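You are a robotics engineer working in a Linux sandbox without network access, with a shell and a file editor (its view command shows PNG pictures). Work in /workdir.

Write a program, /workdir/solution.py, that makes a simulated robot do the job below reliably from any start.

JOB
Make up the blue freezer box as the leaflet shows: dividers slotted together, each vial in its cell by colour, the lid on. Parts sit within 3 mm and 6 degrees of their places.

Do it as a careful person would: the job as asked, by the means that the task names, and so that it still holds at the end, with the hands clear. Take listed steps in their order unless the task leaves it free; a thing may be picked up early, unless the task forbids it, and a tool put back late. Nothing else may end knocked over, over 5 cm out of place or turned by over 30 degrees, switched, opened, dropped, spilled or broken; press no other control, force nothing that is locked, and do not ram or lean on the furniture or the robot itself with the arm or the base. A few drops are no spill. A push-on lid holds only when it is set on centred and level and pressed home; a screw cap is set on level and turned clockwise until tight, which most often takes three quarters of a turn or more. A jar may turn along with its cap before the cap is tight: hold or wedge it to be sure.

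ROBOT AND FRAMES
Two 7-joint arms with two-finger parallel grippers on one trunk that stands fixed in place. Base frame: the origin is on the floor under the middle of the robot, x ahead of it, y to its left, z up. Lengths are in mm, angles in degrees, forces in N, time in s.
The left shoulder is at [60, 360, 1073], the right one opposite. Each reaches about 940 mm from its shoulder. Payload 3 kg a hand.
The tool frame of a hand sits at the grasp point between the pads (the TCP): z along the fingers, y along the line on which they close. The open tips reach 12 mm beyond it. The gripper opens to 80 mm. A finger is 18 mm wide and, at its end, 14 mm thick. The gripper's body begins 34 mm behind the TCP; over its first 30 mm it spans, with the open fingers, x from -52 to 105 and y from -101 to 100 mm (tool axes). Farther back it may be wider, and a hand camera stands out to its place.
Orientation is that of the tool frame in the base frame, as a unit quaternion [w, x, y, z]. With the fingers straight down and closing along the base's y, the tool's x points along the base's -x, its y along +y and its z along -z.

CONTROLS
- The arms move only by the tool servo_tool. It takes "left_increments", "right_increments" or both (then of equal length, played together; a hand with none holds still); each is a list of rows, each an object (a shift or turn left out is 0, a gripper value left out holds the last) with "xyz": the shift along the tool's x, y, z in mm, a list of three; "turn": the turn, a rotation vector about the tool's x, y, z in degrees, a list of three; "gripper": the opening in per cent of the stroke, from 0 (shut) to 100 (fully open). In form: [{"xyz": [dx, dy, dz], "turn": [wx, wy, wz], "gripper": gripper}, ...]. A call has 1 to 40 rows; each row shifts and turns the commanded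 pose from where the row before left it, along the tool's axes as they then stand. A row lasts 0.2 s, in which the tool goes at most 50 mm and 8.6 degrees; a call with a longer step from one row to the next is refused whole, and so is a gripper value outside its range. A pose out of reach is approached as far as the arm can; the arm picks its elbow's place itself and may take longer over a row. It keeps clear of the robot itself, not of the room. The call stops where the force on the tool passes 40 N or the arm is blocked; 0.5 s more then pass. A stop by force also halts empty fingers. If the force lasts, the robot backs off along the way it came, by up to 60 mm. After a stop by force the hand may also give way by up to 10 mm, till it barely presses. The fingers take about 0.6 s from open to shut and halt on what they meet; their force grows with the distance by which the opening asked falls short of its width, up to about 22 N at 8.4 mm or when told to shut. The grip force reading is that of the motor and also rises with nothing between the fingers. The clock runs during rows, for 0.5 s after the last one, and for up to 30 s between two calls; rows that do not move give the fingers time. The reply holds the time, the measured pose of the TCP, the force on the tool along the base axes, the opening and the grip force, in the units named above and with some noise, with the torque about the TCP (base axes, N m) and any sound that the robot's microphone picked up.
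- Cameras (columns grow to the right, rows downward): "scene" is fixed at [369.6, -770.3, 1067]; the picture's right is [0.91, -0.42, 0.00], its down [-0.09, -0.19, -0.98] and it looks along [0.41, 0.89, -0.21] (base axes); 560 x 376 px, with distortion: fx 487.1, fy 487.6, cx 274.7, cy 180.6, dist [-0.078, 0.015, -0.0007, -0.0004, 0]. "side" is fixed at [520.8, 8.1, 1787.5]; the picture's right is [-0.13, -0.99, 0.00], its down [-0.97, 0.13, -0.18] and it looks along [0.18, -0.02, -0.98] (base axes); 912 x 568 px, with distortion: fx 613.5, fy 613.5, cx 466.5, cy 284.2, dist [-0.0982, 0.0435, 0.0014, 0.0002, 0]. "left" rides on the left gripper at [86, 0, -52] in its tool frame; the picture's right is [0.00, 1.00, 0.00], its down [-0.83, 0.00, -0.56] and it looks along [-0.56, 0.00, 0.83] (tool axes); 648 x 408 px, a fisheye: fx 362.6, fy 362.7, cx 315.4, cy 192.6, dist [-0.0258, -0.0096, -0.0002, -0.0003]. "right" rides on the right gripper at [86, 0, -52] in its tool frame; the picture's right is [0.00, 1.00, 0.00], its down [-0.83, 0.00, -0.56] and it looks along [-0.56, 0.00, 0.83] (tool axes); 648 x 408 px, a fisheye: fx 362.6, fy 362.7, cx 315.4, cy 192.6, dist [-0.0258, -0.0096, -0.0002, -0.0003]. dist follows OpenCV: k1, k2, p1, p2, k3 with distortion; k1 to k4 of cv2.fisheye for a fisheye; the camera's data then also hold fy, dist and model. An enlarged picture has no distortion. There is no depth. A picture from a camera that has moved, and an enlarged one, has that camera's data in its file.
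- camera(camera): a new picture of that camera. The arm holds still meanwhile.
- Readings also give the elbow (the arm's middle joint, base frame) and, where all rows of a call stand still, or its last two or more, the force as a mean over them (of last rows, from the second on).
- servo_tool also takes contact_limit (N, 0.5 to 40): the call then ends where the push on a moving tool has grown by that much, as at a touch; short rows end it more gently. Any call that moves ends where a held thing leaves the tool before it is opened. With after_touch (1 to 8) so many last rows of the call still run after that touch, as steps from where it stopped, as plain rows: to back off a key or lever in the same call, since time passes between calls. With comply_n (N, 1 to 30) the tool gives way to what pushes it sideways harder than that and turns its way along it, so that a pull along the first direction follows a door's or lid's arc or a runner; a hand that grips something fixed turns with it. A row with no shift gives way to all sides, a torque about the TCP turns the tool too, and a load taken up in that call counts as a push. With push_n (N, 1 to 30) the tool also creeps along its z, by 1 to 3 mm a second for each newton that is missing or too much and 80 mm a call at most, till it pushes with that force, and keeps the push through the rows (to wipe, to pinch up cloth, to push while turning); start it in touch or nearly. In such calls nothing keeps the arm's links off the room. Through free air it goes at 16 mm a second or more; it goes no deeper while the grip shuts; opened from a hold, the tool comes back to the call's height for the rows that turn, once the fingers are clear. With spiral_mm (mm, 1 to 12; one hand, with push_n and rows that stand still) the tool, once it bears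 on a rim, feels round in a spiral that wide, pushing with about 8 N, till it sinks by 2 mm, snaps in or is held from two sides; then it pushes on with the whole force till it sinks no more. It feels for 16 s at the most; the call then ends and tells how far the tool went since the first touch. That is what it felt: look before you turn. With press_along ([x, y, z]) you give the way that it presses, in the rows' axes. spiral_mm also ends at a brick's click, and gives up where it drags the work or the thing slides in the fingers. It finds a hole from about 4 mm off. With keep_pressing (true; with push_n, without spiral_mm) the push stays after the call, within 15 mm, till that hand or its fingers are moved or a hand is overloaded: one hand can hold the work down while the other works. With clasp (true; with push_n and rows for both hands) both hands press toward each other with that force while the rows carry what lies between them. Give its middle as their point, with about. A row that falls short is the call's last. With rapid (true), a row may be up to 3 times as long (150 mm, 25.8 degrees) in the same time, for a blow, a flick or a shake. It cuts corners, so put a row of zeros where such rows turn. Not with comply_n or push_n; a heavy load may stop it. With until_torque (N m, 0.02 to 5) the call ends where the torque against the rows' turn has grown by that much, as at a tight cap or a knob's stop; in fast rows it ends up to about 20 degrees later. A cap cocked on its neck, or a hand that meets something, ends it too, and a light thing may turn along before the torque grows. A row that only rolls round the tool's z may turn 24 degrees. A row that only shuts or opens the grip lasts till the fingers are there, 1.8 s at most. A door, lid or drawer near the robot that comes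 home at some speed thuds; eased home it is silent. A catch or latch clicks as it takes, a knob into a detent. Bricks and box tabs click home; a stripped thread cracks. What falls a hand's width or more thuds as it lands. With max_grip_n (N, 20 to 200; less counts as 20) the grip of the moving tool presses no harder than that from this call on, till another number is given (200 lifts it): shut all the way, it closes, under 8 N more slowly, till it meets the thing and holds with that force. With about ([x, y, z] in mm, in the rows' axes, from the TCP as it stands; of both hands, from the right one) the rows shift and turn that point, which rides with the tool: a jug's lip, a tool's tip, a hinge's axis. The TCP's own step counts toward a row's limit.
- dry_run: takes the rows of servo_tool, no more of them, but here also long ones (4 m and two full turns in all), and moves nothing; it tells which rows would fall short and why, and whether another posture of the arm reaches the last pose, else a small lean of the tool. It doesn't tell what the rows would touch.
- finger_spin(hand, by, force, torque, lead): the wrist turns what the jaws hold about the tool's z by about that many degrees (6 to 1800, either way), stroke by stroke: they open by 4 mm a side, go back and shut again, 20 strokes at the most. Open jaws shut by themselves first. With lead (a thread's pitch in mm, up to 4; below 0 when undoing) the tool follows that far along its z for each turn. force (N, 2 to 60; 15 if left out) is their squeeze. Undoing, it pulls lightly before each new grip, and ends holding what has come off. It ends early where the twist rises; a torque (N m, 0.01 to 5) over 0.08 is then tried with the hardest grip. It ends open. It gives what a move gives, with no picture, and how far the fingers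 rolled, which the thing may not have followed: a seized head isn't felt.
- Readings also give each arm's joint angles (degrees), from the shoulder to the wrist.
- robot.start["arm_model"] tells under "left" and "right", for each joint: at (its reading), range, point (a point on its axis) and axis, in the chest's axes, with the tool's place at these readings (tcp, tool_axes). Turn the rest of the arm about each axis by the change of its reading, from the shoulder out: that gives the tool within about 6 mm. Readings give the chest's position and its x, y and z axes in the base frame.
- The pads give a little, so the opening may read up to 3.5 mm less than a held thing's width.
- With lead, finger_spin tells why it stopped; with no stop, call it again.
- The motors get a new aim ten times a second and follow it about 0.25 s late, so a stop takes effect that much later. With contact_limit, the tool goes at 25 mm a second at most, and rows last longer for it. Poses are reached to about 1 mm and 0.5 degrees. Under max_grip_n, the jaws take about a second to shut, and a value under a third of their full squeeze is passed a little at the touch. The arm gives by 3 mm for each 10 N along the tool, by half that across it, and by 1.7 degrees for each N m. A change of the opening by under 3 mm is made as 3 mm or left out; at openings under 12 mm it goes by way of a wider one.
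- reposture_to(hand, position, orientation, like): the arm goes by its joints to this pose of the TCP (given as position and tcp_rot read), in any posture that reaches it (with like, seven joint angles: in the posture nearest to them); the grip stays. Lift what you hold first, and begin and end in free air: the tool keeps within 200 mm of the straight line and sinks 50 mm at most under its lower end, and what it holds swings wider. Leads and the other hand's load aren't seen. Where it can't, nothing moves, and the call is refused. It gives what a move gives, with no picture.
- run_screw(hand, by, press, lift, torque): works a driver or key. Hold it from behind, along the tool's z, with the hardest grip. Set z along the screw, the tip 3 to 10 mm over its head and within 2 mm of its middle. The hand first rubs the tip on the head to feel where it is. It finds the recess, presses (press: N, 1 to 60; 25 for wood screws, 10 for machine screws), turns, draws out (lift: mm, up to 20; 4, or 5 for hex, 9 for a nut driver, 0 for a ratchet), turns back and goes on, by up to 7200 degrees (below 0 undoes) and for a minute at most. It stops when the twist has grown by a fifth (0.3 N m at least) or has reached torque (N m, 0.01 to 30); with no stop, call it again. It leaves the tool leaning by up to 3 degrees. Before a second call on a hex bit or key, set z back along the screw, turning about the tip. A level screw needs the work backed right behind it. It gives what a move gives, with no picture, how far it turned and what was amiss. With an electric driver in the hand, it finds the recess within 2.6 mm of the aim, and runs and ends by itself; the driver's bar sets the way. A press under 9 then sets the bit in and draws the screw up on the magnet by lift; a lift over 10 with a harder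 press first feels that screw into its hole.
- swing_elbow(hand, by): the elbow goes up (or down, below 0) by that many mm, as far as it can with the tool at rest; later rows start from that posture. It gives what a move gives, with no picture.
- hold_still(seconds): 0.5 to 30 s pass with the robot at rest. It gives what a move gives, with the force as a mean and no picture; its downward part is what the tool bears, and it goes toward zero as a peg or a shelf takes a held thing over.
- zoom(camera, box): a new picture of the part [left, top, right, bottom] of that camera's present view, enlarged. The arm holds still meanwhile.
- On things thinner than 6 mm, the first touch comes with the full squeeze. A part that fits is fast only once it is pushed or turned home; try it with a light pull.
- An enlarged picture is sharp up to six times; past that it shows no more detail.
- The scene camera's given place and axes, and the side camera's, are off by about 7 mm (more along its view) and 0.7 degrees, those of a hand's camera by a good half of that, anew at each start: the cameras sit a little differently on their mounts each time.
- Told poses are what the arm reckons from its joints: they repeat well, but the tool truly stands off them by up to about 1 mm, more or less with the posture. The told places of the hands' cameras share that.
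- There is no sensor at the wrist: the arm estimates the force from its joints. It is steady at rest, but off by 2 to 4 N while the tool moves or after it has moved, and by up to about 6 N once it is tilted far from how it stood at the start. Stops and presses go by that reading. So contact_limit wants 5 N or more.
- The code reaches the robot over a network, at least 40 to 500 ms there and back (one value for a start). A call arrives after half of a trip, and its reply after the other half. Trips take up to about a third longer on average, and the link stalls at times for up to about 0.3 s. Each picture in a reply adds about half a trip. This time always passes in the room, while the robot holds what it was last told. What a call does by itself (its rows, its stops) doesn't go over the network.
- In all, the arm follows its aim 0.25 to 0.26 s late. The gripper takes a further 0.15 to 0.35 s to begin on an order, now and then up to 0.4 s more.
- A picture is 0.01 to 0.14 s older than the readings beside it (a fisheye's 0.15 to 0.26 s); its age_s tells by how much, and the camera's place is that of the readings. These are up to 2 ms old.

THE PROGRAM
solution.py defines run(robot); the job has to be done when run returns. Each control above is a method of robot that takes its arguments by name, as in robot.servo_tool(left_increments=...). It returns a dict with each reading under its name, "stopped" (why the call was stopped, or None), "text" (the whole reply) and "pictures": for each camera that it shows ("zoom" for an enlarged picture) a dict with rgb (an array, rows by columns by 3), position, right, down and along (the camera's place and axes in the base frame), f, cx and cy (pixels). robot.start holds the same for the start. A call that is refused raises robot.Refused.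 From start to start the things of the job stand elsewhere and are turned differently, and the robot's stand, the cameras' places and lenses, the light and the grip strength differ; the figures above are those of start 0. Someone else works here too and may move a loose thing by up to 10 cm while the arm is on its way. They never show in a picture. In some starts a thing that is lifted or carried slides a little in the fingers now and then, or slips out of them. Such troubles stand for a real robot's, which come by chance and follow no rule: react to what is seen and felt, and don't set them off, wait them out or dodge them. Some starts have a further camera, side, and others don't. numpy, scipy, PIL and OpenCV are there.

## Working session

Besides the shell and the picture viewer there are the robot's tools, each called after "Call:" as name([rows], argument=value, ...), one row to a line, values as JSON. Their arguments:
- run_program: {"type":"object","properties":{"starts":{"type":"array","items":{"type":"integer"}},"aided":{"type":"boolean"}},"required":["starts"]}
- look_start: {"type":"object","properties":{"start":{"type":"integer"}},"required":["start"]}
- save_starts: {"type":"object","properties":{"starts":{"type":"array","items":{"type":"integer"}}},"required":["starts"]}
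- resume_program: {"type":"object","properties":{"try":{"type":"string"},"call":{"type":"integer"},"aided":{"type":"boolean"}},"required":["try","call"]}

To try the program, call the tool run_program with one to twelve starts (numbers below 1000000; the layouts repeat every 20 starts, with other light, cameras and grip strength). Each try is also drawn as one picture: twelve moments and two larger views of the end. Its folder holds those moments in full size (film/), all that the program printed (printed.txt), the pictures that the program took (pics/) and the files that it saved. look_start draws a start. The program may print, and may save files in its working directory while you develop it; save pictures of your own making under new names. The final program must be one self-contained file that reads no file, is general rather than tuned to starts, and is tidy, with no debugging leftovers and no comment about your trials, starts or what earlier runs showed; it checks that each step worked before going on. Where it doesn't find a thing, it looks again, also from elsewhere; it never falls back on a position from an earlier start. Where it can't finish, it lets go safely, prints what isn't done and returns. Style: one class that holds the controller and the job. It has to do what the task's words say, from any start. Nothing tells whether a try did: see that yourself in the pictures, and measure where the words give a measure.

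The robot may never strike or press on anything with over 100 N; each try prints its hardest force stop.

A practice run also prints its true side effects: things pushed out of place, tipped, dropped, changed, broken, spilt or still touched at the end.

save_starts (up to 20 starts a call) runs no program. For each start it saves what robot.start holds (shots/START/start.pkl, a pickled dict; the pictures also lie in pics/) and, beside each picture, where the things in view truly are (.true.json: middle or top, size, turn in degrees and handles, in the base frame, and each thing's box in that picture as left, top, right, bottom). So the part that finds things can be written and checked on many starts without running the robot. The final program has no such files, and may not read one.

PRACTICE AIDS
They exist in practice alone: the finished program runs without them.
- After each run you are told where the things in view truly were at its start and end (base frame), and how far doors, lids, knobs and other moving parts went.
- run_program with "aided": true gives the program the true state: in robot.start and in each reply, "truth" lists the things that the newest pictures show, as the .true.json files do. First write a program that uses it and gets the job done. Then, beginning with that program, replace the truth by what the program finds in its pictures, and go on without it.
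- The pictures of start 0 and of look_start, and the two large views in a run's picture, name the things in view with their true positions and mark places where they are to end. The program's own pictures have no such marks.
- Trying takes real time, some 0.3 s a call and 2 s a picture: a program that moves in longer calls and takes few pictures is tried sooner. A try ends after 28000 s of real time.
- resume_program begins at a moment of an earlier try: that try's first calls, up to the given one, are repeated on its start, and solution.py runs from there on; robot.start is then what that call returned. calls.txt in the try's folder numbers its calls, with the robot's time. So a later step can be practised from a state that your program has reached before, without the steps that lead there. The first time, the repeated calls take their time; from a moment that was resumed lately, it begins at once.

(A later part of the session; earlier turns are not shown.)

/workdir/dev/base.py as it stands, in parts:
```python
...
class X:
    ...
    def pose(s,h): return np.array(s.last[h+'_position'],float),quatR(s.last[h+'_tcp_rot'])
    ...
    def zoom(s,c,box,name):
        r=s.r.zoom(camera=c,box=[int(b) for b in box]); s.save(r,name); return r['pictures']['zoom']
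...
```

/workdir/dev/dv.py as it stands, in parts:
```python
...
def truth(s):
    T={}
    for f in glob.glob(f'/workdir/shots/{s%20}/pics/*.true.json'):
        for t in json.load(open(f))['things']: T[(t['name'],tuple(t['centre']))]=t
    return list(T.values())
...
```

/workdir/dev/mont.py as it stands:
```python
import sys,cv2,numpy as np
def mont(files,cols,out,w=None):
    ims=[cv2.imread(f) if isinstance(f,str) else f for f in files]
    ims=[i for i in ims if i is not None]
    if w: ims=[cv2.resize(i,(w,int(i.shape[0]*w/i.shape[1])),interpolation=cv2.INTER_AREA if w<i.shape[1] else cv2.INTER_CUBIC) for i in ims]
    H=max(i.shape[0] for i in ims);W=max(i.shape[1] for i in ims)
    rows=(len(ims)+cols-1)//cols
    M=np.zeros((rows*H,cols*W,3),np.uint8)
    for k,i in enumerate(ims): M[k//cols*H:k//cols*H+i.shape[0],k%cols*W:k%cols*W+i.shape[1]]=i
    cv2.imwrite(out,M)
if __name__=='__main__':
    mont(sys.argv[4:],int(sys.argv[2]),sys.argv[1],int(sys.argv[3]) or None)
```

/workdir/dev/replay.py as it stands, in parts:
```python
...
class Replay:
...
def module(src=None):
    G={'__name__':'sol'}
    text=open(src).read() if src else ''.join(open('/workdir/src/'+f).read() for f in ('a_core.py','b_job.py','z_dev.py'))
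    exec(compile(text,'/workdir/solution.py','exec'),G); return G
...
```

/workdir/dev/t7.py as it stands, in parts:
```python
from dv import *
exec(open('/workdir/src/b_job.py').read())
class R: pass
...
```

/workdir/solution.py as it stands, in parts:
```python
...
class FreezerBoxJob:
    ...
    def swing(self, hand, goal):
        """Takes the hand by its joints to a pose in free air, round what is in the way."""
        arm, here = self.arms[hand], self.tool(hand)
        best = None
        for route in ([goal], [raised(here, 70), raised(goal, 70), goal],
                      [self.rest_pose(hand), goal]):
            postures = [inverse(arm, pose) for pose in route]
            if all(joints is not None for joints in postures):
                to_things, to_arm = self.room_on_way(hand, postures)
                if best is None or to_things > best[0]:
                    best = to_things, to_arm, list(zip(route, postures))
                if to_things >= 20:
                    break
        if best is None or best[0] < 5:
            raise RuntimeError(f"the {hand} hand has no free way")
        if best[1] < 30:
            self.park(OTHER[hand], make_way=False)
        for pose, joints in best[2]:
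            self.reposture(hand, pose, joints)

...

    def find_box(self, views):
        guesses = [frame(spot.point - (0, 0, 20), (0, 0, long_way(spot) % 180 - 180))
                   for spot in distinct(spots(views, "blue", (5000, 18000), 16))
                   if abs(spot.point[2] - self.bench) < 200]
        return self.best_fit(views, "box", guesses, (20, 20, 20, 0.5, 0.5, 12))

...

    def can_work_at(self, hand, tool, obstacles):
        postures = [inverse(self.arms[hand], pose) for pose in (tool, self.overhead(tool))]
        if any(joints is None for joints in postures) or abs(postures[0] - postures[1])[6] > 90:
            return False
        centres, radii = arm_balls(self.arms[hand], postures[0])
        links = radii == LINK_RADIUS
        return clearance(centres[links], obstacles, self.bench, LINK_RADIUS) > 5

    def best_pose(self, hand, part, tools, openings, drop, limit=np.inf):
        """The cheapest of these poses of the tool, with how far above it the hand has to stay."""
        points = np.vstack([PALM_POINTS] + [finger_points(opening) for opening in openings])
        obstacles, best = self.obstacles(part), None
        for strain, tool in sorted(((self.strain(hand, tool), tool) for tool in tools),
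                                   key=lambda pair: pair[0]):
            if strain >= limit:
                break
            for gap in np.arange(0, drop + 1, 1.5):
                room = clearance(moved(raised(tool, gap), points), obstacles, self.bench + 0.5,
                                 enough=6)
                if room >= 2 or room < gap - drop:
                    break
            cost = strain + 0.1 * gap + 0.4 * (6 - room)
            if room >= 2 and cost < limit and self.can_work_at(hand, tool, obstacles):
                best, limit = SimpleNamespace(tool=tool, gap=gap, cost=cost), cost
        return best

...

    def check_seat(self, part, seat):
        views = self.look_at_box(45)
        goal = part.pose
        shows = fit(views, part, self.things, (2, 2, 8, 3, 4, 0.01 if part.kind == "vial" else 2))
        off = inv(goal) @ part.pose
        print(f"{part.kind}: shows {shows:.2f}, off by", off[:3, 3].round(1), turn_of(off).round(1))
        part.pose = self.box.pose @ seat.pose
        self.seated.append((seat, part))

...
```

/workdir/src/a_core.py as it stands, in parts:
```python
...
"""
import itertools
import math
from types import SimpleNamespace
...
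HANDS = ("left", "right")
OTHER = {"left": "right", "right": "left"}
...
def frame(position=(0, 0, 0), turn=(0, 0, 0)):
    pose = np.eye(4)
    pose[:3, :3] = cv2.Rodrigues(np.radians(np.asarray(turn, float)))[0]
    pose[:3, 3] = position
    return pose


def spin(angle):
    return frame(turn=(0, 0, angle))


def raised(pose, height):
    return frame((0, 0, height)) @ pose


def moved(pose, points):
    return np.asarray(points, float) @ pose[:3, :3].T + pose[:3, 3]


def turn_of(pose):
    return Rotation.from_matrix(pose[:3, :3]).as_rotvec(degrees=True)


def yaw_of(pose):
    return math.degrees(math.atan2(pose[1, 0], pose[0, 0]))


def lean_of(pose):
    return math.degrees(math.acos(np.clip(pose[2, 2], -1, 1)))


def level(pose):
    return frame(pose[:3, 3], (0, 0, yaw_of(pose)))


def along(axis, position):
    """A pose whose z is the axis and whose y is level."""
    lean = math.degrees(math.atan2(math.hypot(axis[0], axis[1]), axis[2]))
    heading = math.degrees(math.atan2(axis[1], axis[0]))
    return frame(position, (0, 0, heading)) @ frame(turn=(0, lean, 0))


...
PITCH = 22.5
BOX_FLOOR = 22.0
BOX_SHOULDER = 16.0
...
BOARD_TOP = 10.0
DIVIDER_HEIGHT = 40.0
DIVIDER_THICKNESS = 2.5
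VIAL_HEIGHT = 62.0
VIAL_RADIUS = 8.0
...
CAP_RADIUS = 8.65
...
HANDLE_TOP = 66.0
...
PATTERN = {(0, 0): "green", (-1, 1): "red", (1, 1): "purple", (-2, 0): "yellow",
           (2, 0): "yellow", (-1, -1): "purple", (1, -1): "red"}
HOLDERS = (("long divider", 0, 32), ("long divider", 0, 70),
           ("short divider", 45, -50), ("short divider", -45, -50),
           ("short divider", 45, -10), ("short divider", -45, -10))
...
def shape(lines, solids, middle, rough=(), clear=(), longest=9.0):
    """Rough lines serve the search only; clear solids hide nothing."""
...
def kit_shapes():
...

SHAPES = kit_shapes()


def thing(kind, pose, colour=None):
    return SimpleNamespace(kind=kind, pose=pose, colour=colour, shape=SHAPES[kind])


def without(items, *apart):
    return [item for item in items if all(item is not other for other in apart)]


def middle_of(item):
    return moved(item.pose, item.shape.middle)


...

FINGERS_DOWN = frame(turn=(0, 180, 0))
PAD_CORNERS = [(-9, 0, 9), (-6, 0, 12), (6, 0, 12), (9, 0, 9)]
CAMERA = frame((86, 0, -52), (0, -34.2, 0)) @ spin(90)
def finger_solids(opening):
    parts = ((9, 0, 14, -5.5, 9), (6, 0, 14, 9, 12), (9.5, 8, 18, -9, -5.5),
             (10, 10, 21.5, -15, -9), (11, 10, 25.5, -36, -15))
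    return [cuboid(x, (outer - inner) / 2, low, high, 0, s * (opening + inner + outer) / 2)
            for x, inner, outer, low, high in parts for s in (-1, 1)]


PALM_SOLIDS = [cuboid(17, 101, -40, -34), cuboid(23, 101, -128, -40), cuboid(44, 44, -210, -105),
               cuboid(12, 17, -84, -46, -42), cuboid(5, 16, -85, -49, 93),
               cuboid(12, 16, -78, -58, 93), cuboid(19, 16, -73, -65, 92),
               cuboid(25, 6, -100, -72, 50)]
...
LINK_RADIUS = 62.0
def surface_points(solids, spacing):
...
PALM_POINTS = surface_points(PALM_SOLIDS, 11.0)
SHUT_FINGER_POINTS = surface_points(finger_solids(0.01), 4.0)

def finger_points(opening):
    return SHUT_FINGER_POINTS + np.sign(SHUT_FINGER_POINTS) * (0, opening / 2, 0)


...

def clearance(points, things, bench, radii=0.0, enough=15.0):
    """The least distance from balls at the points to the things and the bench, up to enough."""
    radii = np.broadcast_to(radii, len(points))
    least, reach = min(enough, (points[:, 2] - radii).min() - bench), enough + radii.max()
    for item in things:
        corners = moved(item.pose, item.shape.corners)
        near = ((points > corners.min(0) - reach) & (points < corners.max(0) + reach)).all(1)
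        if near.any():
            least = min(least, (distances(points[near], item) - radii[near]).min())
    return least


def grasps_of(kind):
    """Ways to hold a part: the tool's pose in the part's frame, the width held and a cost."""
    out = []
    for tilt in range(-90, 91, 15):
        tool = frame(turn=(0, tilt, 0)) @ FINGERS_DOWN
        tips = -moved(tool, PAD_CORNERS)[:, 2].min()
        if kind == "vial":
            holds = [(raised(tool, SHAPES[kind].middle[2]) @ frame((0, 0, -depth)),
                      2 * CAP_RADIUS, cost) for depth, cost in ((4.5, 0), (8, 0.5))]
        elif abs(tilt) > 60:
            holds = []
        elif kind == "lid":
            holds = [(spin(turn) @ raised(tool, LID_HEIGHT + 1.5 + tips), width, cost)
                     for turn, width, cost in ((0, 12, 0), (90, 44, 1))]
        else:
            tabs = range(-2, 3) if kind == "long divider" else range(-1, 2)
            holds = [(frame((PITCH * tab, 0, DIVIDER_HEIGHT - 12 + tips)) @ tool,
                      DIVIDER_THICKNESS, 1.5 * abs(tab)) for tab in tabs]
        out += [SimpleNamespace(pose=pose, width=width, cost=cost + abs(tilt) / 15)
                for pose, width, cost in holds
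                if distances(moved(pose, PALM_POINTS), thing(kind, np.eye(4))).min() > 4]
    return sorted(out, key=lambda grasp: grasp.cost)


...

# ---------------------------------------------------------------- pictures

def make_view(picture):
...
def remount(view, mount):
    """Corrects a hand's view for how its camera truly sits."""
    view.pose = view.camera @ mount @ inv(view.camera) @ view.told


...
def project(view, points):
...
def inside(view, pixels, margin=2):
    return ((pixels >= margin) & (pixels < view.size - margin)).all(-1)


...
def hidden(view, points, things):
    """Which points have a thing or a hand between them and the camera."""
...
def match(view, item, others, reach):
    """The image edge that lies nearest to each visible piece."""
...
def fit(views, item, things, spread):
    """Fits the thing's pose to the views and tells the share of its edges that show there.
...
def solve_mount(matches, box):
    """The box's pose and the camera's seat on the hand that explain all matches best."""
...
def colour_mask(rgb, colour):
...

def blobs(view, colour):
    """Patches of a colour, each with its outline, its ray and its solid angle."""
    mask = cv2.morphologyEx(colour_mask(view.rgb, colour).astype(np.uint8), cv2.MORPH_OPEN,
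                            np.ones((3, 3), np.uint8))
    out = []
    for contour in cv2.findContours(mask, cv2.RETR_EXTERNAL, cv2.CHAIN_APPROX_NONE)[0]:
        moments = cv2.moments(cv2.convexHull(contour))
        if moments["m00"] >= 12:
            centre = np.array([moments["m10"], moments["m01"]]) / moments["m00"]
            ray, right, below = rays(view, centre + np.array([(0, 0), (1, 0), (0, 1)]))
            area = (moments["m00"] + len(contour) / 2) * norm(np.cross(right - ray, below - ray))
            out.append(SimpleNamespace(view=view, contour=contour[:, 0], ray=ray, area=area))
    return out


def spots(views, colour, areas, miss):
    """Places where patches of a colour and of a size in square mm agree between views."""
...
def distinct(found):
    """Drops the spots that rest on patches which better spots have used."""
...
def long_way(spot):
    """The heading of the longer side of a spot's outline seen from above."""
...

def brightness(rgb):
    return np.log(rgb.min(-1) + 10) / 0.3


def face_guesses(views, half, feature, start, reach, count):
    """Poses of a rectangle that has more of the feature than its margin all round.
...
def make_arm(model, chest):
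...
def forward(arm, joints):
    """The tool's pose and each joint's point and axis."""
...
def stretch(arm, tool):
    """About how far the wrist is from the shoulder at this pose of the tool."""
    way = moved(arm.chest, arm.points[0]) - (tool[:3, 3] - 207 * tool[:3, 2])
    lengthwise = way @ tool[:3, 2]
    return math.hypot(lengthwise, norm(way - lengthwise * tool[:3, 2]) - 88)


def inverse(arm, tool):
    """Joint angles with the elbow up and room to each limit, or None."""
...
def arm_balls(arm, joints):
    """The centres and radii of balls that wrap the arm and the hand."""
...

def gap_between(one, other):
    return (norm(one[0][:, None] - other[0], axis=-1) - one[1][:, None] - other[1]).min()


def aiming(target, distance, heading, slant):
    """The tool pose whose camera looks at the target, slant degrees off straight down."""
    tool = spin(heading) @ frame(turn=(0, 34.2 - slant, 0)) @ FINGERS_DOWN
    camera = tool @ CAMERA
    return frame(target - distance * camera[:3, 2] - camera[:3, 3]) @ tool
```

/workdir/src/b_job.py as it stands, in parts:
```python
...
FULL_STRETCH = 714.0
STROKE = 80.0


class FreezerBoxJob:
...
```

View /tmp/m.png

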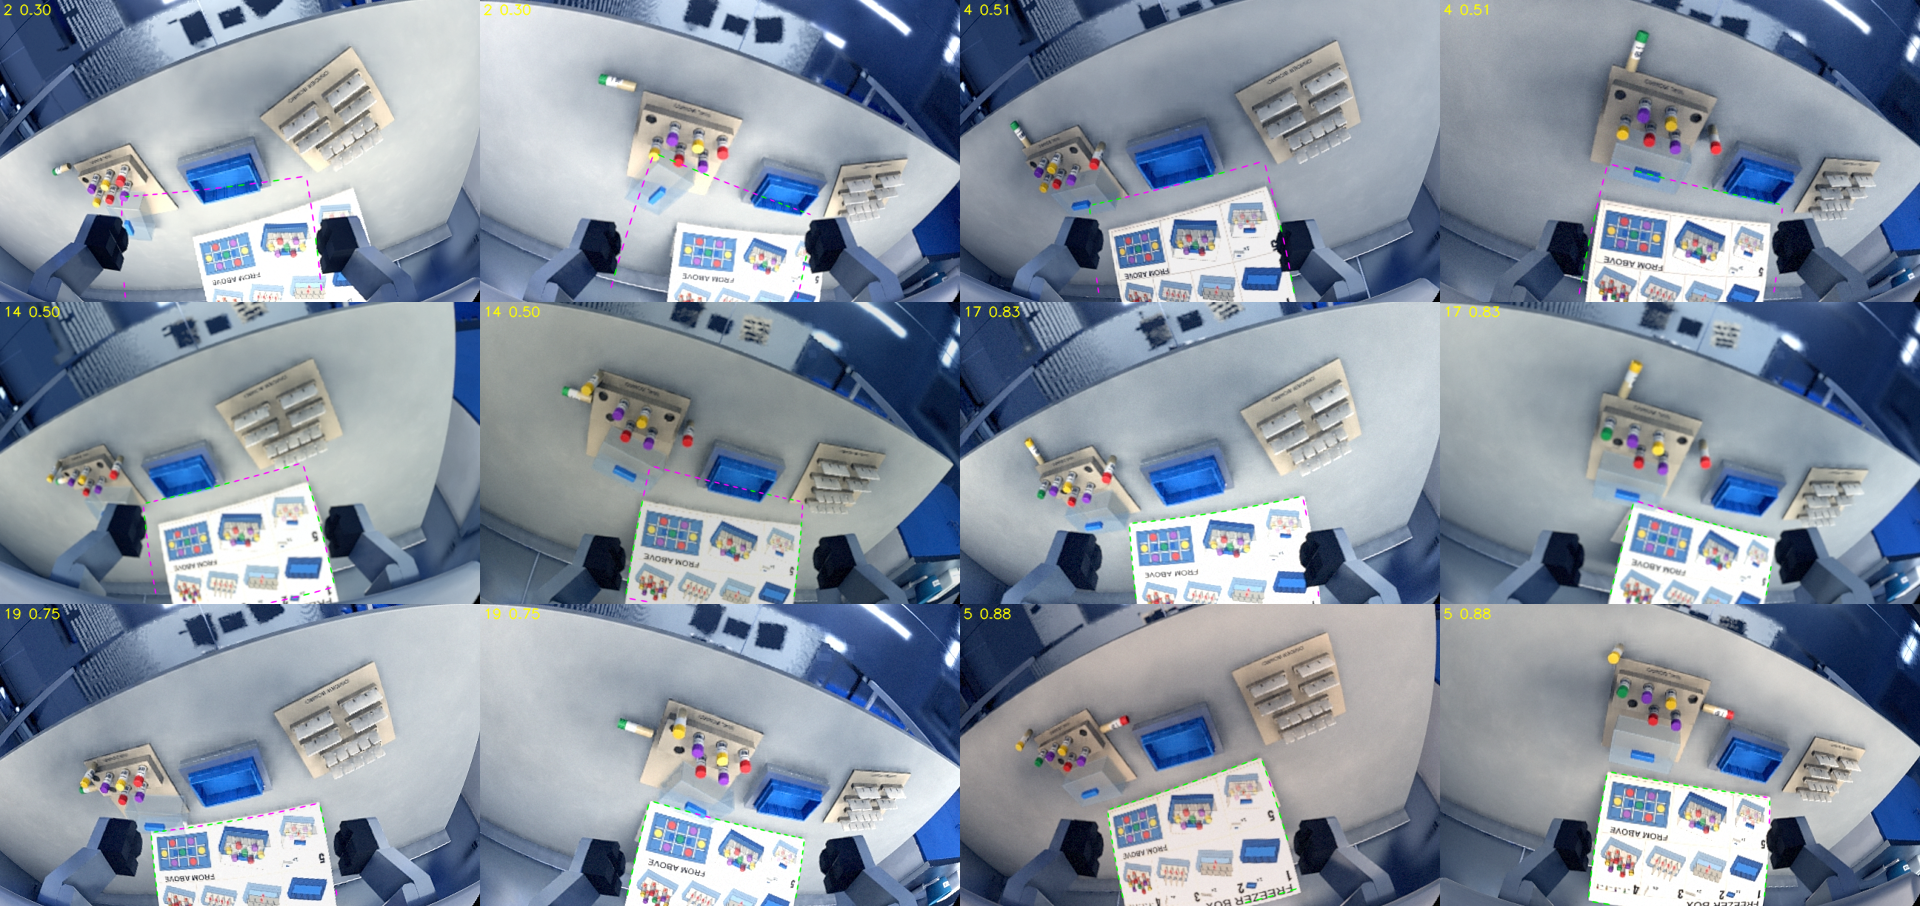

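```bash
cd /workdir && cp -r src src_v1 && sed -n 362,383p src/a_core.py && python3 - <<'EOF'
import re
p='/workdir/src/a_core.py'; s=open(p).read()
def rep(a,b):
    global s
    assert s.count(a)==1,(s.count(a),a)
    s=s.replace(a,b)
rep('''def yaw_of(pose):''','''def share_of(step, share):
    return frame(step[:3, 3] * share, turn_of(step) * share)


def yaw_of(pose):''')
rep('''SHAPES = kit_shapes()

''','''SHAPES = kit_shapes()
DIVIDERS = ("long divider", "short divider")
PARTS = DIVIDERS + ("vial", "lid")

''')
rep('''def middle_of(item):''','''def name_of(item):
    return f"{item.colour} vial" if item.kind == "vial" else item.kind


def twins_of(kind):
    """The turns after which a part looks the same."""
    return [spin(angle) for angle in range(0, 360, 15 if kind == "vial" else 180)]


def middle_of(item):''')
a=s.index('def finger_points(opening):'); b=s.index('def clearance(')
s=s[:a]+'''def hand_points(*openings):
    return np.vstack([PALM_POINTS] + [SHUT_FINGER_POINTS + np.sign(SHUT_FINGER_POINTS)
                                      * (0, opening / 2, 0) for opening in openings])


def hand_solids(opening):
    return np.array(finger_solids(opening) + PALM_SOLIDS)


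def beyond(over):
    return (norm(np.maximum(over, 0), axis=-1) + np.minimum(over.max(-1), 0)).min(1)


def outside(points, solids):
    return beyond(np.maximum(solids[:, 0] - points[:, None], points[:, None] - solids[:, 1]))


def distances(points, item):
    """How far each point lies outside of the thing; below zero inside."""
    local = moved(inv(item.pose), points)
    if item.kind != "vial":
        return outside(local, item.shape.solids)
    return beyond(np.stack([np.hypot(local[:, 0], local[:, 1]) - CAP_RADIUS,
                            np.abs(local[:, 2] - VIAL_HEIGHT / 2) - VIAL_HEIGHT / 2], -1)[:, None])


'''+s[b:]
a=s.index('def grasps_of(kind):'); b=s.index('# ---------------------------------------------------------------- pictures')
s=s[:a]+'''def grasp_at(place, depth, tilt, width, cost, pinch=False):
    """A hold whose pads, tilted in their plane, reach that deep below the place's x-y plane."""
    tool = frame(turn=(0, tilt, 0)) @ FINGERS_DOWN
    tips = -moved(tool, PAD_CORNERS)[:, 2].min()
    return SimpleNamespace(pose=place @ raised(tool, tips - depth), width=width, pinch=pinch,
                           cost=cost + abs(tilt) / 15)


def divider_grasps(kind):
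    """By its faces from any edge, or, to take it up when it lies flat, pinched by two edges."""
    half = SHAPES[kind].solids[0, 1, 0]
    tabs = PITCH * np.arange(-(half // PITCH), half // PITCH + 1)
    rims = [(frame((x, 0, z), (0, turn, 0)), cost + abs(x) / 15) for x in tabs
            for z, turn, cost in ((DIVIDER_HEIGHT, 0, 0), (0, 180, 5))]
    rims += [(frame((s * half, 0, DIVIDER_HEIGHT / 2), (0, s * 90, 0)), 5) for s in (-1, 1)]
    spans = [(x, DIVIDER_HEIGHT / 2, 0, DIVIDER_HEIGHT) for x in tabs]
    spans += [(0, z, 90, 2 * half) for z in (10, 20, 30) if 2 * half + PLAY < STROKE]
    return ([grasp_at(rim, 12, tilt, DIVIDER_THICKNESS, cost)
             for rim, cost in rims for tilt in range(-60, 61, 15)]
            + [grasp_at(frame((x, 0, z), (90, 0, 0)) @ spin(turn + flip), DIVIDER_THICKNESS / 2,
                        tilt, width, 7 + abs(tilt) / 8, pinch=True)
               for x, z, turn, width in spans for flip in (0, 180) for tilt in (-24, -12, 0, 12, 24)])


def vial_grasps():
    """Round the cap from above, or from one side, so that the pads clear what it lies on."""
    cap = frame(SHAPES["vial"].middle)
    return ([grasp_at(cap, 7.5, tilt, 2 * CAP_RADIUS, 0) for tilt in range(-45, 46, 15)]
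            + [grasp_at(frame((0, 0, z), (0, s * 90, 0)), 5.2, -s * tilt, 2 * radius, cost)
               for z, radius, cost in ((cap[2, 3], CAP_RADIUS, 1), (35, VIAL_RADIUS, 2),
                                       (18, VIAL_RADIUS, 3))
               for s in (-1, 1) for tilt in (-15, 0, 15, 30, 37.5, 45, 52.5, 60)])


def lid_grasps():
    return [grasp_at(frame((0, 0, HANDLE_TOP), (0, 0, turn)), 12.5, tilt, width, cost)
            for turn, width, cost in ((0, 12, 0), (90, 44, 1)) for tilt in range(-60, 61, 15)]


def usable(kind, grasps):
    return sorted((grasp for grasp in grasps
                   if distances(moved(grasp.pose, PALM_POINTS), thing(kind, np.eye(4))).min() > 4),
                  key=lambda grasp: grasp.cost)


GRASPS = {kind: usable(kind, grasps) for kind, grasps in zip(
    PARTS, [*map(divider_grasps, DIVIDERS), vial_grasps(), lid_grasps()])}


'''+s[b:]
rep('''FINGERS_DOWN = frame''','''STROKE = 80.0
PLAY = 10.0
FINGERS_DOWN = frame''')
rep('''def blobs(view, colour):''','''def tinted(views, item, others):
    """Whether a vial's cap or the lid's handle has its colour in each view that sees it."""
    point, votes = middle_of(item)[None], []
    for view in views:
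        pixel = project(view, point)
        if inside(view, pixel)[0] and not hidden(view, point, others)[0]:
            column, row = np.rint(pixel[0]).astype(int)
            patch = colour_mask(view.rgb, item.colour)[row - 2:row + 3, column - 2:column + 3]
            votes.append(patch.mean() > 0.3)
    return 2 * sum(votes) >= len(votes)


def blobs(view, colour):''')
rep('''def brightness(rgb):
    return np.log(rgb.min(-1) + 10) / 0.3
''','''def whiteness(rgb):
    white = rgb.min(-1) / np.percentile(rgb.min(-1), 97)
    return np.maximum(white, 0.75) / 0.1
''')
open(p,'w').write(s)
EOF
cat > /tmp/v.py <<'EOF'
import sys; sys.path.insert(0,'/workdir/dev')
from replay import *
from dv import *
for k,g in GRASPS.items(): print(k,len(g))
for run in sorted(glob.glob('/workdir/runs/01[12]_*')):
    R=Replay(run); views=[]
    for n,a,r in R.rec[1:8]:
        if n=='camera':
            p=r['pictures'][a['camera']]; p['rgb']=cv2.imread(R.pics.pop(0))[...,::-1].copy(); v=make_view(p)
            v.hands=[(v.told@inv(CAMERA),hand_solids(80))]; views.append(v)
    s=int(run.split('start')[1]); bx={0:(768,0),1:(618,50),2:(718,100),17:(718,100),19:(718,100),4:(668,100),5:(668,100),6:(668,0),13:(668,0),9:(718,-50),11:(768,100),14:(718,0),15:(668,50)}[s]
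    t=time.time()
    G=face_guesses(views,(210,148.5),whiteness,frame((bx[0]+225,bx[1],872),(0,0,-90))@frame(turn=(61,0,0)),(130,300,50),4)
    out=[]
    for g in G:
        it=thing('leaflet',g); q=fit(views,it,[],(15,8,15,3,3,2)); out.append(f'{q:.2f} {it.pose[:3,3].round()} {yaw_of(it.pose):.0f}')
    print(s,out,round(time.time()-t,1))
EOF
python3 /tmp/v.py
```

```text
def sample(image, pixels):
    grid = pixels.reshape(-1, pixels.shape[-2], 2).astype(np.float32)
    out = cv2.remap(image, grid[..., 0], grid[..., 1], cv2.INTER_CUBIC,
                    borderMode=cv2.BORDER_REPLICATE)
    return out.reshape(pixels.shape[:-1] + image.shape[2:])


def hidden(view, points, things):
    """Which points have a thing or a hand between them and the camera."""
    out = np.zeros(len(points), bool)
    for pose, solids in [(item.pose, item.shape.opaque) for item in things] + view.hands:
        back = inv(pose)
        start = moved(back, points)[:, None]
        way = moved(back, view.pose[:3, 3]) - start + 1e-9
        way *= 1 - 25 / norm(way, axis=-1, keepdims=True)
        a, b = (solids[:, 0] + 0.12 - start) / way, (solids[:, 1] - 0.12 - start) / way
        enter, leave = np.minimum(a, b).max(-1), np.maximum(a, b).min(-1)
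        out |= ((enter < leave) & (leave > 0) & (enter < 1)).any(1)
    return out

long divider 146
short divider 130
vial 53
lid 17
1 ['0.81 [865.  39. 884.] -84'] 0.4
0 ['0.91 [1023.  -64.  877.] -86'] 0.4
11 ['0.75 [1004.    6.  873.] -92'] 0.4
13 ['0.85 [889.  95. 884.] -80'] 0.4
14 ['0.81 [950.  43. 881.] -85'] 0.4
15 ['0.90 [910. -33. 873.] -95'] 0.4
17 ['0.90 [947. 103. 869.] -94'] 0.4
19 ['0.74 [937.  49. 871.] -97'] 0.4
2 ['0.98 [969. 141. 875.] -84', '0.33 [873. 121. 873.] -91', '0.30 [896. 132. 865.] -57', '0.30 [886.  77. 878.] -114'] 0.5
4 ['0.76 [908.  35. 880.] -82'] 0.4
5 ['0.88 [877.  45. 870.] -85'] 0.4
6 ['0.75 [894.   1. 879.] -84'] 0.4
9 ['0.86 [955.   8. 874.] -97'] 0.4
```

```bash
cd /workdir && cat > src/b_job.py <<'EOF'


# ---------------------------------------------------------------- the job

SEATS = (
    [thing("long divider", frame((0, y, 0))) for y in (PITCH / 2, -PITCH / 2)]
    + [thing("short divider", frame((x, 0, 0), (0, 0, 90)))
       for x in PITCH * np.array([0.5, -0.5, 1.5, -1.5])]
    + [thing("vial", frame((PITCH * x, PITCH * y, 0)), PATTERN[x, y])
       for x, y in sorted(PATTERN, key=lambda cell: -cell[1])]
    + [thing("lid", frame((0, 0, BOX_SHOULDER)), "blue")])

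# For each kind of part: the tool's height over the bench while it is carried, the height over its
# seat at which it is first lined up, the heights at which it enters something narrow, how far it
# may slide the last bit by itself, and how well it must show in a picture.
HANDLING = {
    "long divider": SimpleNamespace(carry=140, hover=54, entries=(30,), drop=18, shows=0.5),
    "short divider": SimpleNamespace(carry=140, hover=64, entries=(40, 30), drop=18, shows=0.5),
    "vial": SimpleNamespace(carry=170, hover=82, entries=(40,), drop=6, shows=0.4),
    "lid": SimpleNamespace(carry=180, hover=66, entries=(14,), drop=0, shows=0.35),
}
TRAVEL_HEIGHT = 190.0
FULL_STRETCH = 714.0
STEPS_PER_SEAT = 16


class FreezerBoxJob:
    def __init__(self, robot):
        self.robot = robot
        self.readings = robot.start
        chest = np.eye(4)
        chest[:3, :3] = np.array(robot.start["chest axes"]).T
        chest[:3, 3] = robot.start["chest position"]
        self.arms = {hand: make_arm(robot.start["arm_model"][hand], chest) for hand in HANDS}
        self.lenses = {hand: make_view(robot.start["pictures"][hand]) for hand in HANDS}
        self.mounts = {hand: np.eye(4) for hand in HANDS}
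        self.offsets = {hand: np.zeros(3) for hand in HANDS}
        self.aims = {hand: self.tool(hand) for hand in HANDS}
        self.loads = {}
        self.at_rest = True
        self.bench = min(self.tool(hand)[2, 3] for hand in HANDS) - 315
        self.box = None
        self.things = []
        self.last_seen = []

    # ------------------------------------------------------------ what is known

    def tool(self, hand):
        w, x, y, z = self.readings[f"{hand}_tcp_rot"]
        return frame(self.readings[f"{hand}_position"] + self.offsets[hand],
                     Rotation.from_quat([x, y, z, w]).as_rotvec(degrees=True))

    def joints(self, hand):
        return np.array(self.readings[f"{hand}_joint angles"], float)

    def opening(self, hand):
        return float(self.readings[f"{hand}_grip_width"])

    def shoulder(self, hand):
        return moved(self.arms[hand].chest, self.arms[hand].points[0])

    def heading_to(self, hand, point):
        way = point - self.shoulder(hand)
        return math.degrees(math.atan2(way[1], way[0]))

    def obstacles(self, *apart):
        """The things that stand about, without what the hands carry."""
        return without(self.things, *apart, *(load.part for load in self.loads.values()))

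    def of_kind(self, *kinds):
        return [item for item in self.things if item.kind in kinds]

    def sits(self, part, seat):
        off = inv(self.box.pose @ seat.pose) @ part.pose
        return (name_of(part) == name_of(seat) and lean_of(off) < 5.5
                and norm(moved(off, part.shape.middle) - part.shape.middle) < 3
                and (part.kind == "vial" or abs(off[1, 0]) < 0.07))

    def seated(self):
        return [part for part in self.obstacles() if any(self.sits(part, seat) for seat in SEATS)]

    def loose(self, seat):
        return [part for part in self.obstacles(*self.seated()) if name_of(part) == name_of(seat)]

    def open_seats(self):
        return [seat for seat in SEATS
                if self.box is None or not any(self.sits(part, seat) for part in self.obstacles())]

    def forget(self, part):
        self.things = without(self.things, part)
        self.last_seen = [np.r_[middle_of(part)[:2], self.bench + 25]]

    def shift_box(self, pose):
        for part in self.seated():
            part.pose = level(pose) @ inv(self.box.pose) @ part.pose
        self.box.pose = level(pose)

    # ------------------------------------------------------------ motion

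    def command(self, control, **arguments):
        """Makes one call that gives readings, and tells why it stopped, if it did."""
        self.readings = getattr(self.robot, control)(**arguments)
        self.at_rest = control == "hold_still"
        for hand, load in list(self.loads.items()):
            load.part.pose = self.tool(hand) @ inv(load.grasp)
            if self.opening(hand) < load.least:
                del self.loads[hand]
                self.aims[hand] = self.tool(hand)
                if not self.loads:
                    self.forget(load.part)
                    raise RuntimeError(f"the {name_of(load.part)} slipped from the fingers")
        return self.readings["stopped"]

    def miss(self, hand, goal):
        return norm(self.tool(hand)[:3, 3] - goal[:3, 3])

    def follow(self, hand, path, **limits):
        """Takes the tool through the poses, one in each row, and tells why it stopped short."""
        for first in range(0, len(path), 40):
            poses = [self.aims[hand]] + path[first:first + 40]
            rows = [{"xyz": step[:3, 3].tolist(), "turn": turn_of(step).tolist()}
                    for step in (inv(a) @ b for a, b in zip(poses, poses[1:]))]
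            stopped = self.command("servo_tool", **{f"{hand}_increments": rows}, **limits)
            if stopped or self.miss(hand, poses[-1]) > 4:
                self.aims[hand] = self.tool(hand)
                return stopped
            self.aims[hand] = poses[-1]
        return None

    def servo(self, hand, goal, step, **limits):
        """Moves the tool straight toward the goal, in rows of that many mm."""
        way = inv(self.aims[hand]) @ goal
        count = 1 + int(max(norm(way[:3, 3]) / step, norm(turn_of(way)) / 6))
        return self.follow(hand, [self.aims[hand] @ share_of(way, (row + 1) / count)
                                  for row in range(count)], **limits)

    def move(self, hand, goal, step=20.0):
        """Moves the tool straight to the goal through free air."""
        for _ in range(2):
            if norm(goal - self.aims[hand]) > 0.01 and self.servo(hand, goal, step):
                raise RuntimeError(f"the {hand} hand was stopped on its way")
        if self.miss(hand, goal) > 4:
            raise RuntimeError(f"the {hand} hand fell short")

    def glide(self, hand, goal, joints):
        """Takes the hand gently along the way that evenly turning joints give."""
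        arm, start = self.arms[hand], self.joints(hand)
        error = inv(forward(arm, start)[0]) @ self.aims[hand]

        def path(count):
            return [forward(arm, start + share * (joints - start))[0] @ share_of(error, 1 - share)
                    for share in np.linspace(0, 1, count + 1)]

        rough = path(10)
        pace = max(max(norm(step[:3, 3]) / 20, norm(turn_of(step)) / 6)
                   for step in (inv(a) @ b for a, b in zip(rough, rough[1:])))
        if self.follow(hand, path(1 + int(10 * pace))[1:-1] + [goal]):
            raise RuntimeError(f"the {hand} hand was stopped on its way")
        self.move(hand, goal)

    def take_posture(self, hand, goal, joints):
        if hand in self.loads:
            return self.glide(hand, goal, joints)
        x, y, z, w = Rotation.from_matrix(goal[:3, :3]).as_quat().tolist()
        try:
            stopped = self.command("reposture_to", hand=hand, orientation=[w, x, y, z],
                                   position=(goal[:3, 3] - self.offsets[hand]).tolist(),
                                   like=joints.tolist())
        except self.robot.Refused:
            return self.glide(hand, goal, joints)
        self.aims[hand] = self.tool(hand) if stopped else goal
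        if stopped:
            raise RuntimeError(f"the {hand} hand was stopped on its way")

    def set_fingers(self, hand, opening):
        row = {"gripper": float(np.clip(100 * opening / STROKE, 0, 100))}
        self.command("servo_tool", **{f"{hand}_increments": [row, {}]})

    def clear_fingers(self, hand):
        """Opens an empty hand wide, out of its camera's way."""
        if self.opening(hand) < STROKE - 5:
            self.rise(hand)
            self.set_fingers(hand, STROKE)

    def overhead(self, hand, pose):
        load = self.loads.get(hand)
        height = HANDLING[load.part.kind].carry if load else TRAVEL_HEIGHT
        return raised(pose, max(0.0, self.bench + height - pose[2, 3]))

    def rise(self, hand):
        above = self.overhead(hand, self.aims[hand])
        if self.miss(hand, above) > 20:
            self.move(hand, above, step=20 if hand in self.loads else 35)

    def rest_pose(self, hand):
        x, y, _ = self.shoulder(hand)
        return frame((x + 370, 1.15 * y, self.bench + 330)) @ FINGERS_DOWN

    def balls(self, hand, joints):
        centres, radii = arm_balls(self.arms[hand], joints)
        if hand in self.loads:
            load = self.loads[hand]
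            part = forward(self.arms[hand], joints)[0] @ inv(load.grasp)
            centres = np.vstack([centres, moved(part, load.part.shape.corners)])
            radii = np.r_[radii, np.full(8, 5.0)]
        return centres, radii

    def room_on_way(self, hand, postures):
        """The least room to the things and to the other arm while the joints turn evenly."""
        other = self.balls(OTHER[hand], self.joints(OTHER[hand]))
        to_things, to_arm = 20.0, 25.0
        for start, end in zip([self.joints(hand)] + postures, postures):
            for joints in np.linspace(start, end, 4 + int(np.abs(end - start).max() / 6))[1:]:
                balls = self.balls(hand, joints)
                to_arm = min(to_arm, gap_between(balls, other))
                to_things = min(to_things, clearance(balls[0], self.obstacles(), self.bench,
                                                     balls[1], enough=20))
        return to_things, to_arm

    def swing(self, hand, goal, make_way=True):
        """Takes the hand by its joints to a pose in free air, round what is in the way."""
        here, best = self.aims[hand], None
        for route in ([goal], [raised(here, 50), raised(goal, 50), goal],
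                      [raised(here, 110), raised(goal, 110), goal], [self.rest_pose(hand), goal]):
            postures = [inverse(self.arms[hand], pose) for pose in route]
            if all(joints is not None for joints in postures):
                room = self.room_on_way(hand, postures)
                if best is None or room[0] > best.room[0]:
                    best = SimpleNamespace(room=room, legs=list(zip(route, postures)))
                if room[0] >= 20:
                    break
        if best is None or best.room[0] < 5:
            raise RuntimeError(f"the {hand} hand has no free way")
        if best.room[1] < 25 and make_way:
            self.park(OTHER[hand], make_way=False)
        for pose, joints in best.legs:
            self.take_posture(hand, pose, joints)

    def travel(self, hand, goal):
        """Goes up, over and down to the goal."""
        self.rise(hand)
        self.swing(hand, self.overhead(hand, goal))
        self.move(hand, goal)

    def make_room(self, hand, tools):
        """Parks the other arm if it is in the way of these poses."""
        other = self.balls(OTHER[hand], self.joints(OTHER[hand]))
        postures = [inverse(self.arms[hand], tool) for tool in tools]
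        if any(joints is not None and gap_between(self.balls(hand, joints), other) < 20
               for joints in postures):
            self.park(OTHER[hand])

    def park(self, hand, make_way=True):
        if norm(self.aims[hand] - self.rest_pose(hand)) > 5:
            self.rise(hand)
            self.swing(hand, self.rest_pose(hand), make_way)

    # ------------------------------------------------------------ looking

    def look(self, hand, centre=None, radius=None):
        """A picture from the hand's camera: all of it, or enlarged round a point."""
        if not self.at_rest:
            self.command("hold_still", seconds=0.5)
        camera = self.tool(hand) @ CAMERA
        if radius is None:
            picture = self.robot.camera(camera=hand)["pictures"][hand]
        else:
            lens = self.lenses[hand]
            lens.pose = camera @ self.mounts[hand]
            half = max(40.0, lens.focal[0] * math.atan(radius / norm(centre - camera[:3, 3])))
            half = np.minimum(half, lens.size / 2 - 1)
            middle = project(lens, centre).clip(half, lens.size - 1 - half)
            window = np.r_[middle - half, middle + half].astype(int).tolist()
            picture = self.robot.zoom(camera=hand, box=window)["pictures"]["zoom"]
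        view = make_view(picture)
        view.camera, view.told = camera, frame(self.offsets[hand]) @ view.told
        remount(view, self.mounts[hand])
        view.hands = [(self.tool(side), hand_solids(self.opening(side))) for side in HANDS]
        return view

    def look_at_part(self, hand, part):
        return self.look(hand, middle_of(part), 30 + norm(part.shape.corners[0]))

    def free_posture(self, hand, tool):
        """Joint angles for a pose in free air, or None."""
        if stretch(self.arms[hand], tool) > FULL_STRETCH - 8:
            return None
        joints = inverse(self.arms[hand], tool)
        if joints is not None:
            centres, radii = arm_balls(self.arms[hand], joints)
            if clearance(centres, self.obstacles(), self.bench, radii, enough=30) >= 25:
                return joints
        return None

    def vantages(self, hand, target, distance, slants, turn, count):
        """Poses from which the hand sees the target from sides as different as may be."""
        ahead = self.heading_to(hand, target)
        options = [tool for tool in (aiming(target, distance, ahead + side, slant)
                                     for side in np.linspace(-turn, turn, 9) for slant in slants)
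                   if tool[2, 3] > self.bench + TRAVEL_HEIGHT - 20
                   and self.free_posture(hand, tool) is not None]
        chosen = options[:1]
        while len(chosen) < min(count, len(options)):
            chosen.append(max(options, key=lambda tool: min(
                norm(turn_of(inv(tool) @ other)) for other in chosen)))
        return sorted(chosen, key=lambda tool: inverse(self.arms[hand], tool)[6])

    def look_round(self, target, distance=330, radius=None):
        """Pictures of a place from several sides, by the nearer free hand."""
        hand = min(HANDS, key=lambda side: (side in self.loads, norm(target - self.shoulder(side))))
        self.clear_fingers(hand)
        views = []
        for tool in self.vantages(hand, target, distance, (15, 28, 42), 70, 4):
            self.travel(hand, tool)
            views.append(self.look(hand, target, radius))
        return views

    def overview(self, shift):
        """A wide picture of the bench from each hand, shifted ahead and to the left."""
        target = (self.shoulder("left") + self.shoulder("right")) / 2 + (640, 0, 0)
        target = np.r_[target[:2] + shift, self.bench]
        for hand, side in zip(HANDS, (1, -1)):
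            self.clear_fingers(hand)
            self.travel(hand, aiming(target + (0, 90 * side, 0), 540, -20 * side, 38))
        return [self.look(hand) for hand in HANDS]

    # ------------------------------------------------------------ finding things

    def best_fit(self, views, kind, guesses, spread, least, colour=None):
        """The best fit from these guesses, or None if none shows well enough."""
        others = [item for item in self.things if item.kind != kind or kind in PARTS]
        items = [thing(kind, pose, colour) for pose in guesses]
        shares = [fit(views, item, others, spread) for item in items]
        return items[np.argmax(shares)] if items and max(shares) > least else None

    def shows(self, views, part, spread):
        """Fits a part to the views anew, and tells whether it is there."""
        if part.kind == "vial":
            spread = np.r_[spread[:5], 0.01]
        return (fit(views, part, self.things, spread) > HANDLING[part.kind].shows
                and (part.colour is None or tinted(views, part, without(self.things, part))))

    def covered(self, views, item):
        point, others = middle_of(item)[None], without(self.things, item)
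        return sum(inside(view, project(view, point))[0] and not hidden(view, point, others)[0]
                   and norm(point - view.pose[:3, 3]) < 450 for view in views) >= 2

    def is_printed(self, point):
        """Whether a point lies on the leaflet or behind it."""
        return any((moved(inv(item.pose), point) * (1, 1, 0) ** np.array(1) != 0).any()
                   and abs(x) < 230 and z < 14
                   for item in self.of_kind("leaflet") for x, _, z in [moved(inv(item.pose), point)])

    def find_box(self, views):
        guesses = [frame(spot.point - (0, 0, 20), (0, 0, long_way(spot) % 180 - 180))
                   for spot in distinct(spots(views, "blue", (5000, 18000), 16))
                   if abs(spot.point[2] - self.bench) < 200 and not self.is_printed(spot.point)]
        return self.best_fit(views, "box", guesses, (20, 20, 20, 0.5, 0.5, 12), 0.3)

    def calibrate(self, hand):
        """Finds how the camera truly sits on the hand, from pictures of the box."""
        records, box = [], self.box.pose
        for tool in self.vantages(hand, middle_of(self.box), 270, (8, 30, 52), 100, 6):
            self.travel(hand, tool)
            view = self.look(hand, moved(box, self.box.shape.middle), 88)
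            seen = thing("box", box)
            spread = (6, 6, 6, 1, 1, 2) if records else (16, 16, 14, 1.5, 1.5, 6)
            if fit([view], seen, [], spread) > 0.45:
                records.append(match(view, seen, [], 2))
                box, self.mounts[hand] = solve_mount(records, box)
        if len(records) < 3:
            raise RuntimeError(f"the {hand} camera does not show the box well")
        return box

    def find_leaflet(self, views):
        standing = frame((*self.box.pose[:2, 3] + (225, 0), self.bench + 134), (0, 0, -90))
        guesses = face_guesses(views, (210, 148.5), whiteness, standing @ frame(turn=(61, 0, 0)),
                               (130, 300, 50), 3)
        return self.best_fit(views, "leaflet", guesses, (15, 8, 15, 3, 3, 2), 0.45)

    def find_board(self, views, kind, near):
        start = frame((*near[:2], self.bench + BOARD_TOP), (0, 0, -90))
        guesses = face_guesses(views, SHAPES[kind].solids[0, 1, :2], warmth, start,
                               (160, 170, 60), 2)
        return self.best_fit(views, kind, [raised(pose, -BOARD_TOP) for pose in guesses],
                             (12, 12, 1, 0.2, 0.2, 6), 0.3)

    def find_layout(self):
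        """Finds the box, the leaflet and the boards, looking from elsewhere while one is missing."""
        for shift in ((0, 30), (100, 30), (0, 180), (0, -150), (-100, 30)):
            views, self.things = self.overview(shift), []
            self.box = self.find_box(views)
            if self.box:
                self.bench = self.box.pose[2, 3] - BOX_FLOOR
                found = [self.box, self.find_leaflet(views)] + [
                    self.find_board(views, kind, self.box.pose[:2, 3] + (-20, 270 * side))
                    for kind, side in (("divider board", 1), ("vial board", -1))]
                if all(found):
                    self.things = found
                    return views
        raise RuntimeError("the box, the leaflet and the two boards are not all to be seen")

    def survey(self):
        """Finds the things, calibrates both cameras on the box and takes stock of the parts."""
        views, seen = self.find_layout(), []
        for hand in HANDS:
            self.box.pose = self.calibrate(hand)
            seen.append(self.box.pose[:3, 3].copy())
        self.box.pose[:3, 3] = np.mean(seen, 0)
        self.bench = self.box.pose[2, 3] - BOX_FLOOR
        for hand, view, place in zip(HANDS, views, seen):
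            shift = frame(self.box.pose[:3, 3] - place)
            self.offsets[hand] += shift[:3, 3]
            self.aims[hand] = shift @ self.aims[hand]
            remount(view, self.mounts[hand])
            view.pose = shift @ view.pose
        fit(views, self.of_kind("leaflet")[0], self.things, (10, 8, 10, 3, 3, 2))
        for board in self.of_kind("divider board", "vial board"):
            board.pose[2, 3] = self.bench
            fit(views, board, self.things, (10, 10, 0.3, 0.1, 0.1, 4))
        for board in self.of_kind("divider board", "vial board"):
            self.take_stock(self.look_round(moved(board.pose, (0, -20, 35))))

    def find_held_dividers(self, views):
        """Finds the dividers that stand in the board's holders."""
        board, = self.of_kind("divider board")
        known = self.of_kind(*DIVIDERS)
        new = [thing(kind, board.pose @ frame((x, y, BOARD_TOP))) for kind, x, y in HOLDERS]
        new = [item for item in new if self.covered(views, item)
               and all(norm(middle_of(item) - middle_of(other)) > 15 for other in known)]
        self.things += new
        for divider in new:
            if not self.shows(views, divider, (3, 2.5, 0.5, 3, 0.5, 1.5)):
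                self.things = without(self.things, divider)

    def find_vials(self, views):
        found = []
        for colour in sorted(set(PATTERN.values())):
            for spot in distinct(spots(views, colour, (90, 520), 4)):
                if (0 < spot.point[2] - self.bench < 115 and not self.is_printed(spot.point) and all(
                        norm(spot.point - middle_of(vial)) > 12 for vial in self.of_kind("vial"))):
                    found.append(thing("vial", frame(spot.point - SHAPES["vial"].middle), colour))
        self.things += found
        for vial in sorted(found, key=lambda item: -item.pose[2, 3]):
            cap, best = middle_of(vial), None
            self.things = without(self.things, vial)
            if cap[2] - self.bench > 45:
                best = self.best_fit(views, "vial", [vial.pose], (3, 3, 3, 4, 4, 0.01), 0.55,
                                     vial.colour)
            lying = [frame(cap, (0, 0, heading)) @ frame(turn=(0, 90, 0)) @ frame(-vial.shape.middle)
                     for heading in range(0, 360, 30)]
            best = best or self.best_fit(views, "vial", lying + [vial.pose], (3, 3, 3, 18, 18, 0.01),
                                         HANDLING["vial"].shows, vial.colour)
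            self.things += [best] if best else []

    def find_lid(self, views):
        guesses = [frame(spot.point - SHAPES["lid"].middle, (0, 0, long_way(spot)))
                   for spot in distinct(spots(views, "blue", (330, 1200), 5))
                   if 45 < spot.point[2] - self.bench < 150 and not self.is_printed(spot.point)]
        lid = self.best_fit(views, "lid", guesses, (4, 4, 4, 1, 1, 10), 0.4, "blue")
        self.things += [lid] if lid else []

    def take_stock(self, views):
        """Brings what is known of the things up to date with these views."""
        for board in self.of_kind("divider board", "vial board"):
            before = board.pose
            if (self.covered(views, board)
                    and fit(views, board, self.things, (4, 4, 0.3, 0.1, 0.1, 2)) < 0.3):
                found = self.find_board(views, board.kind, before[:2, 3])
                board.pose = found.pose if found else before
        for part in self.obstacles(*self.seated()):
            if (part.kind in PARTS and self.covered(views, part)
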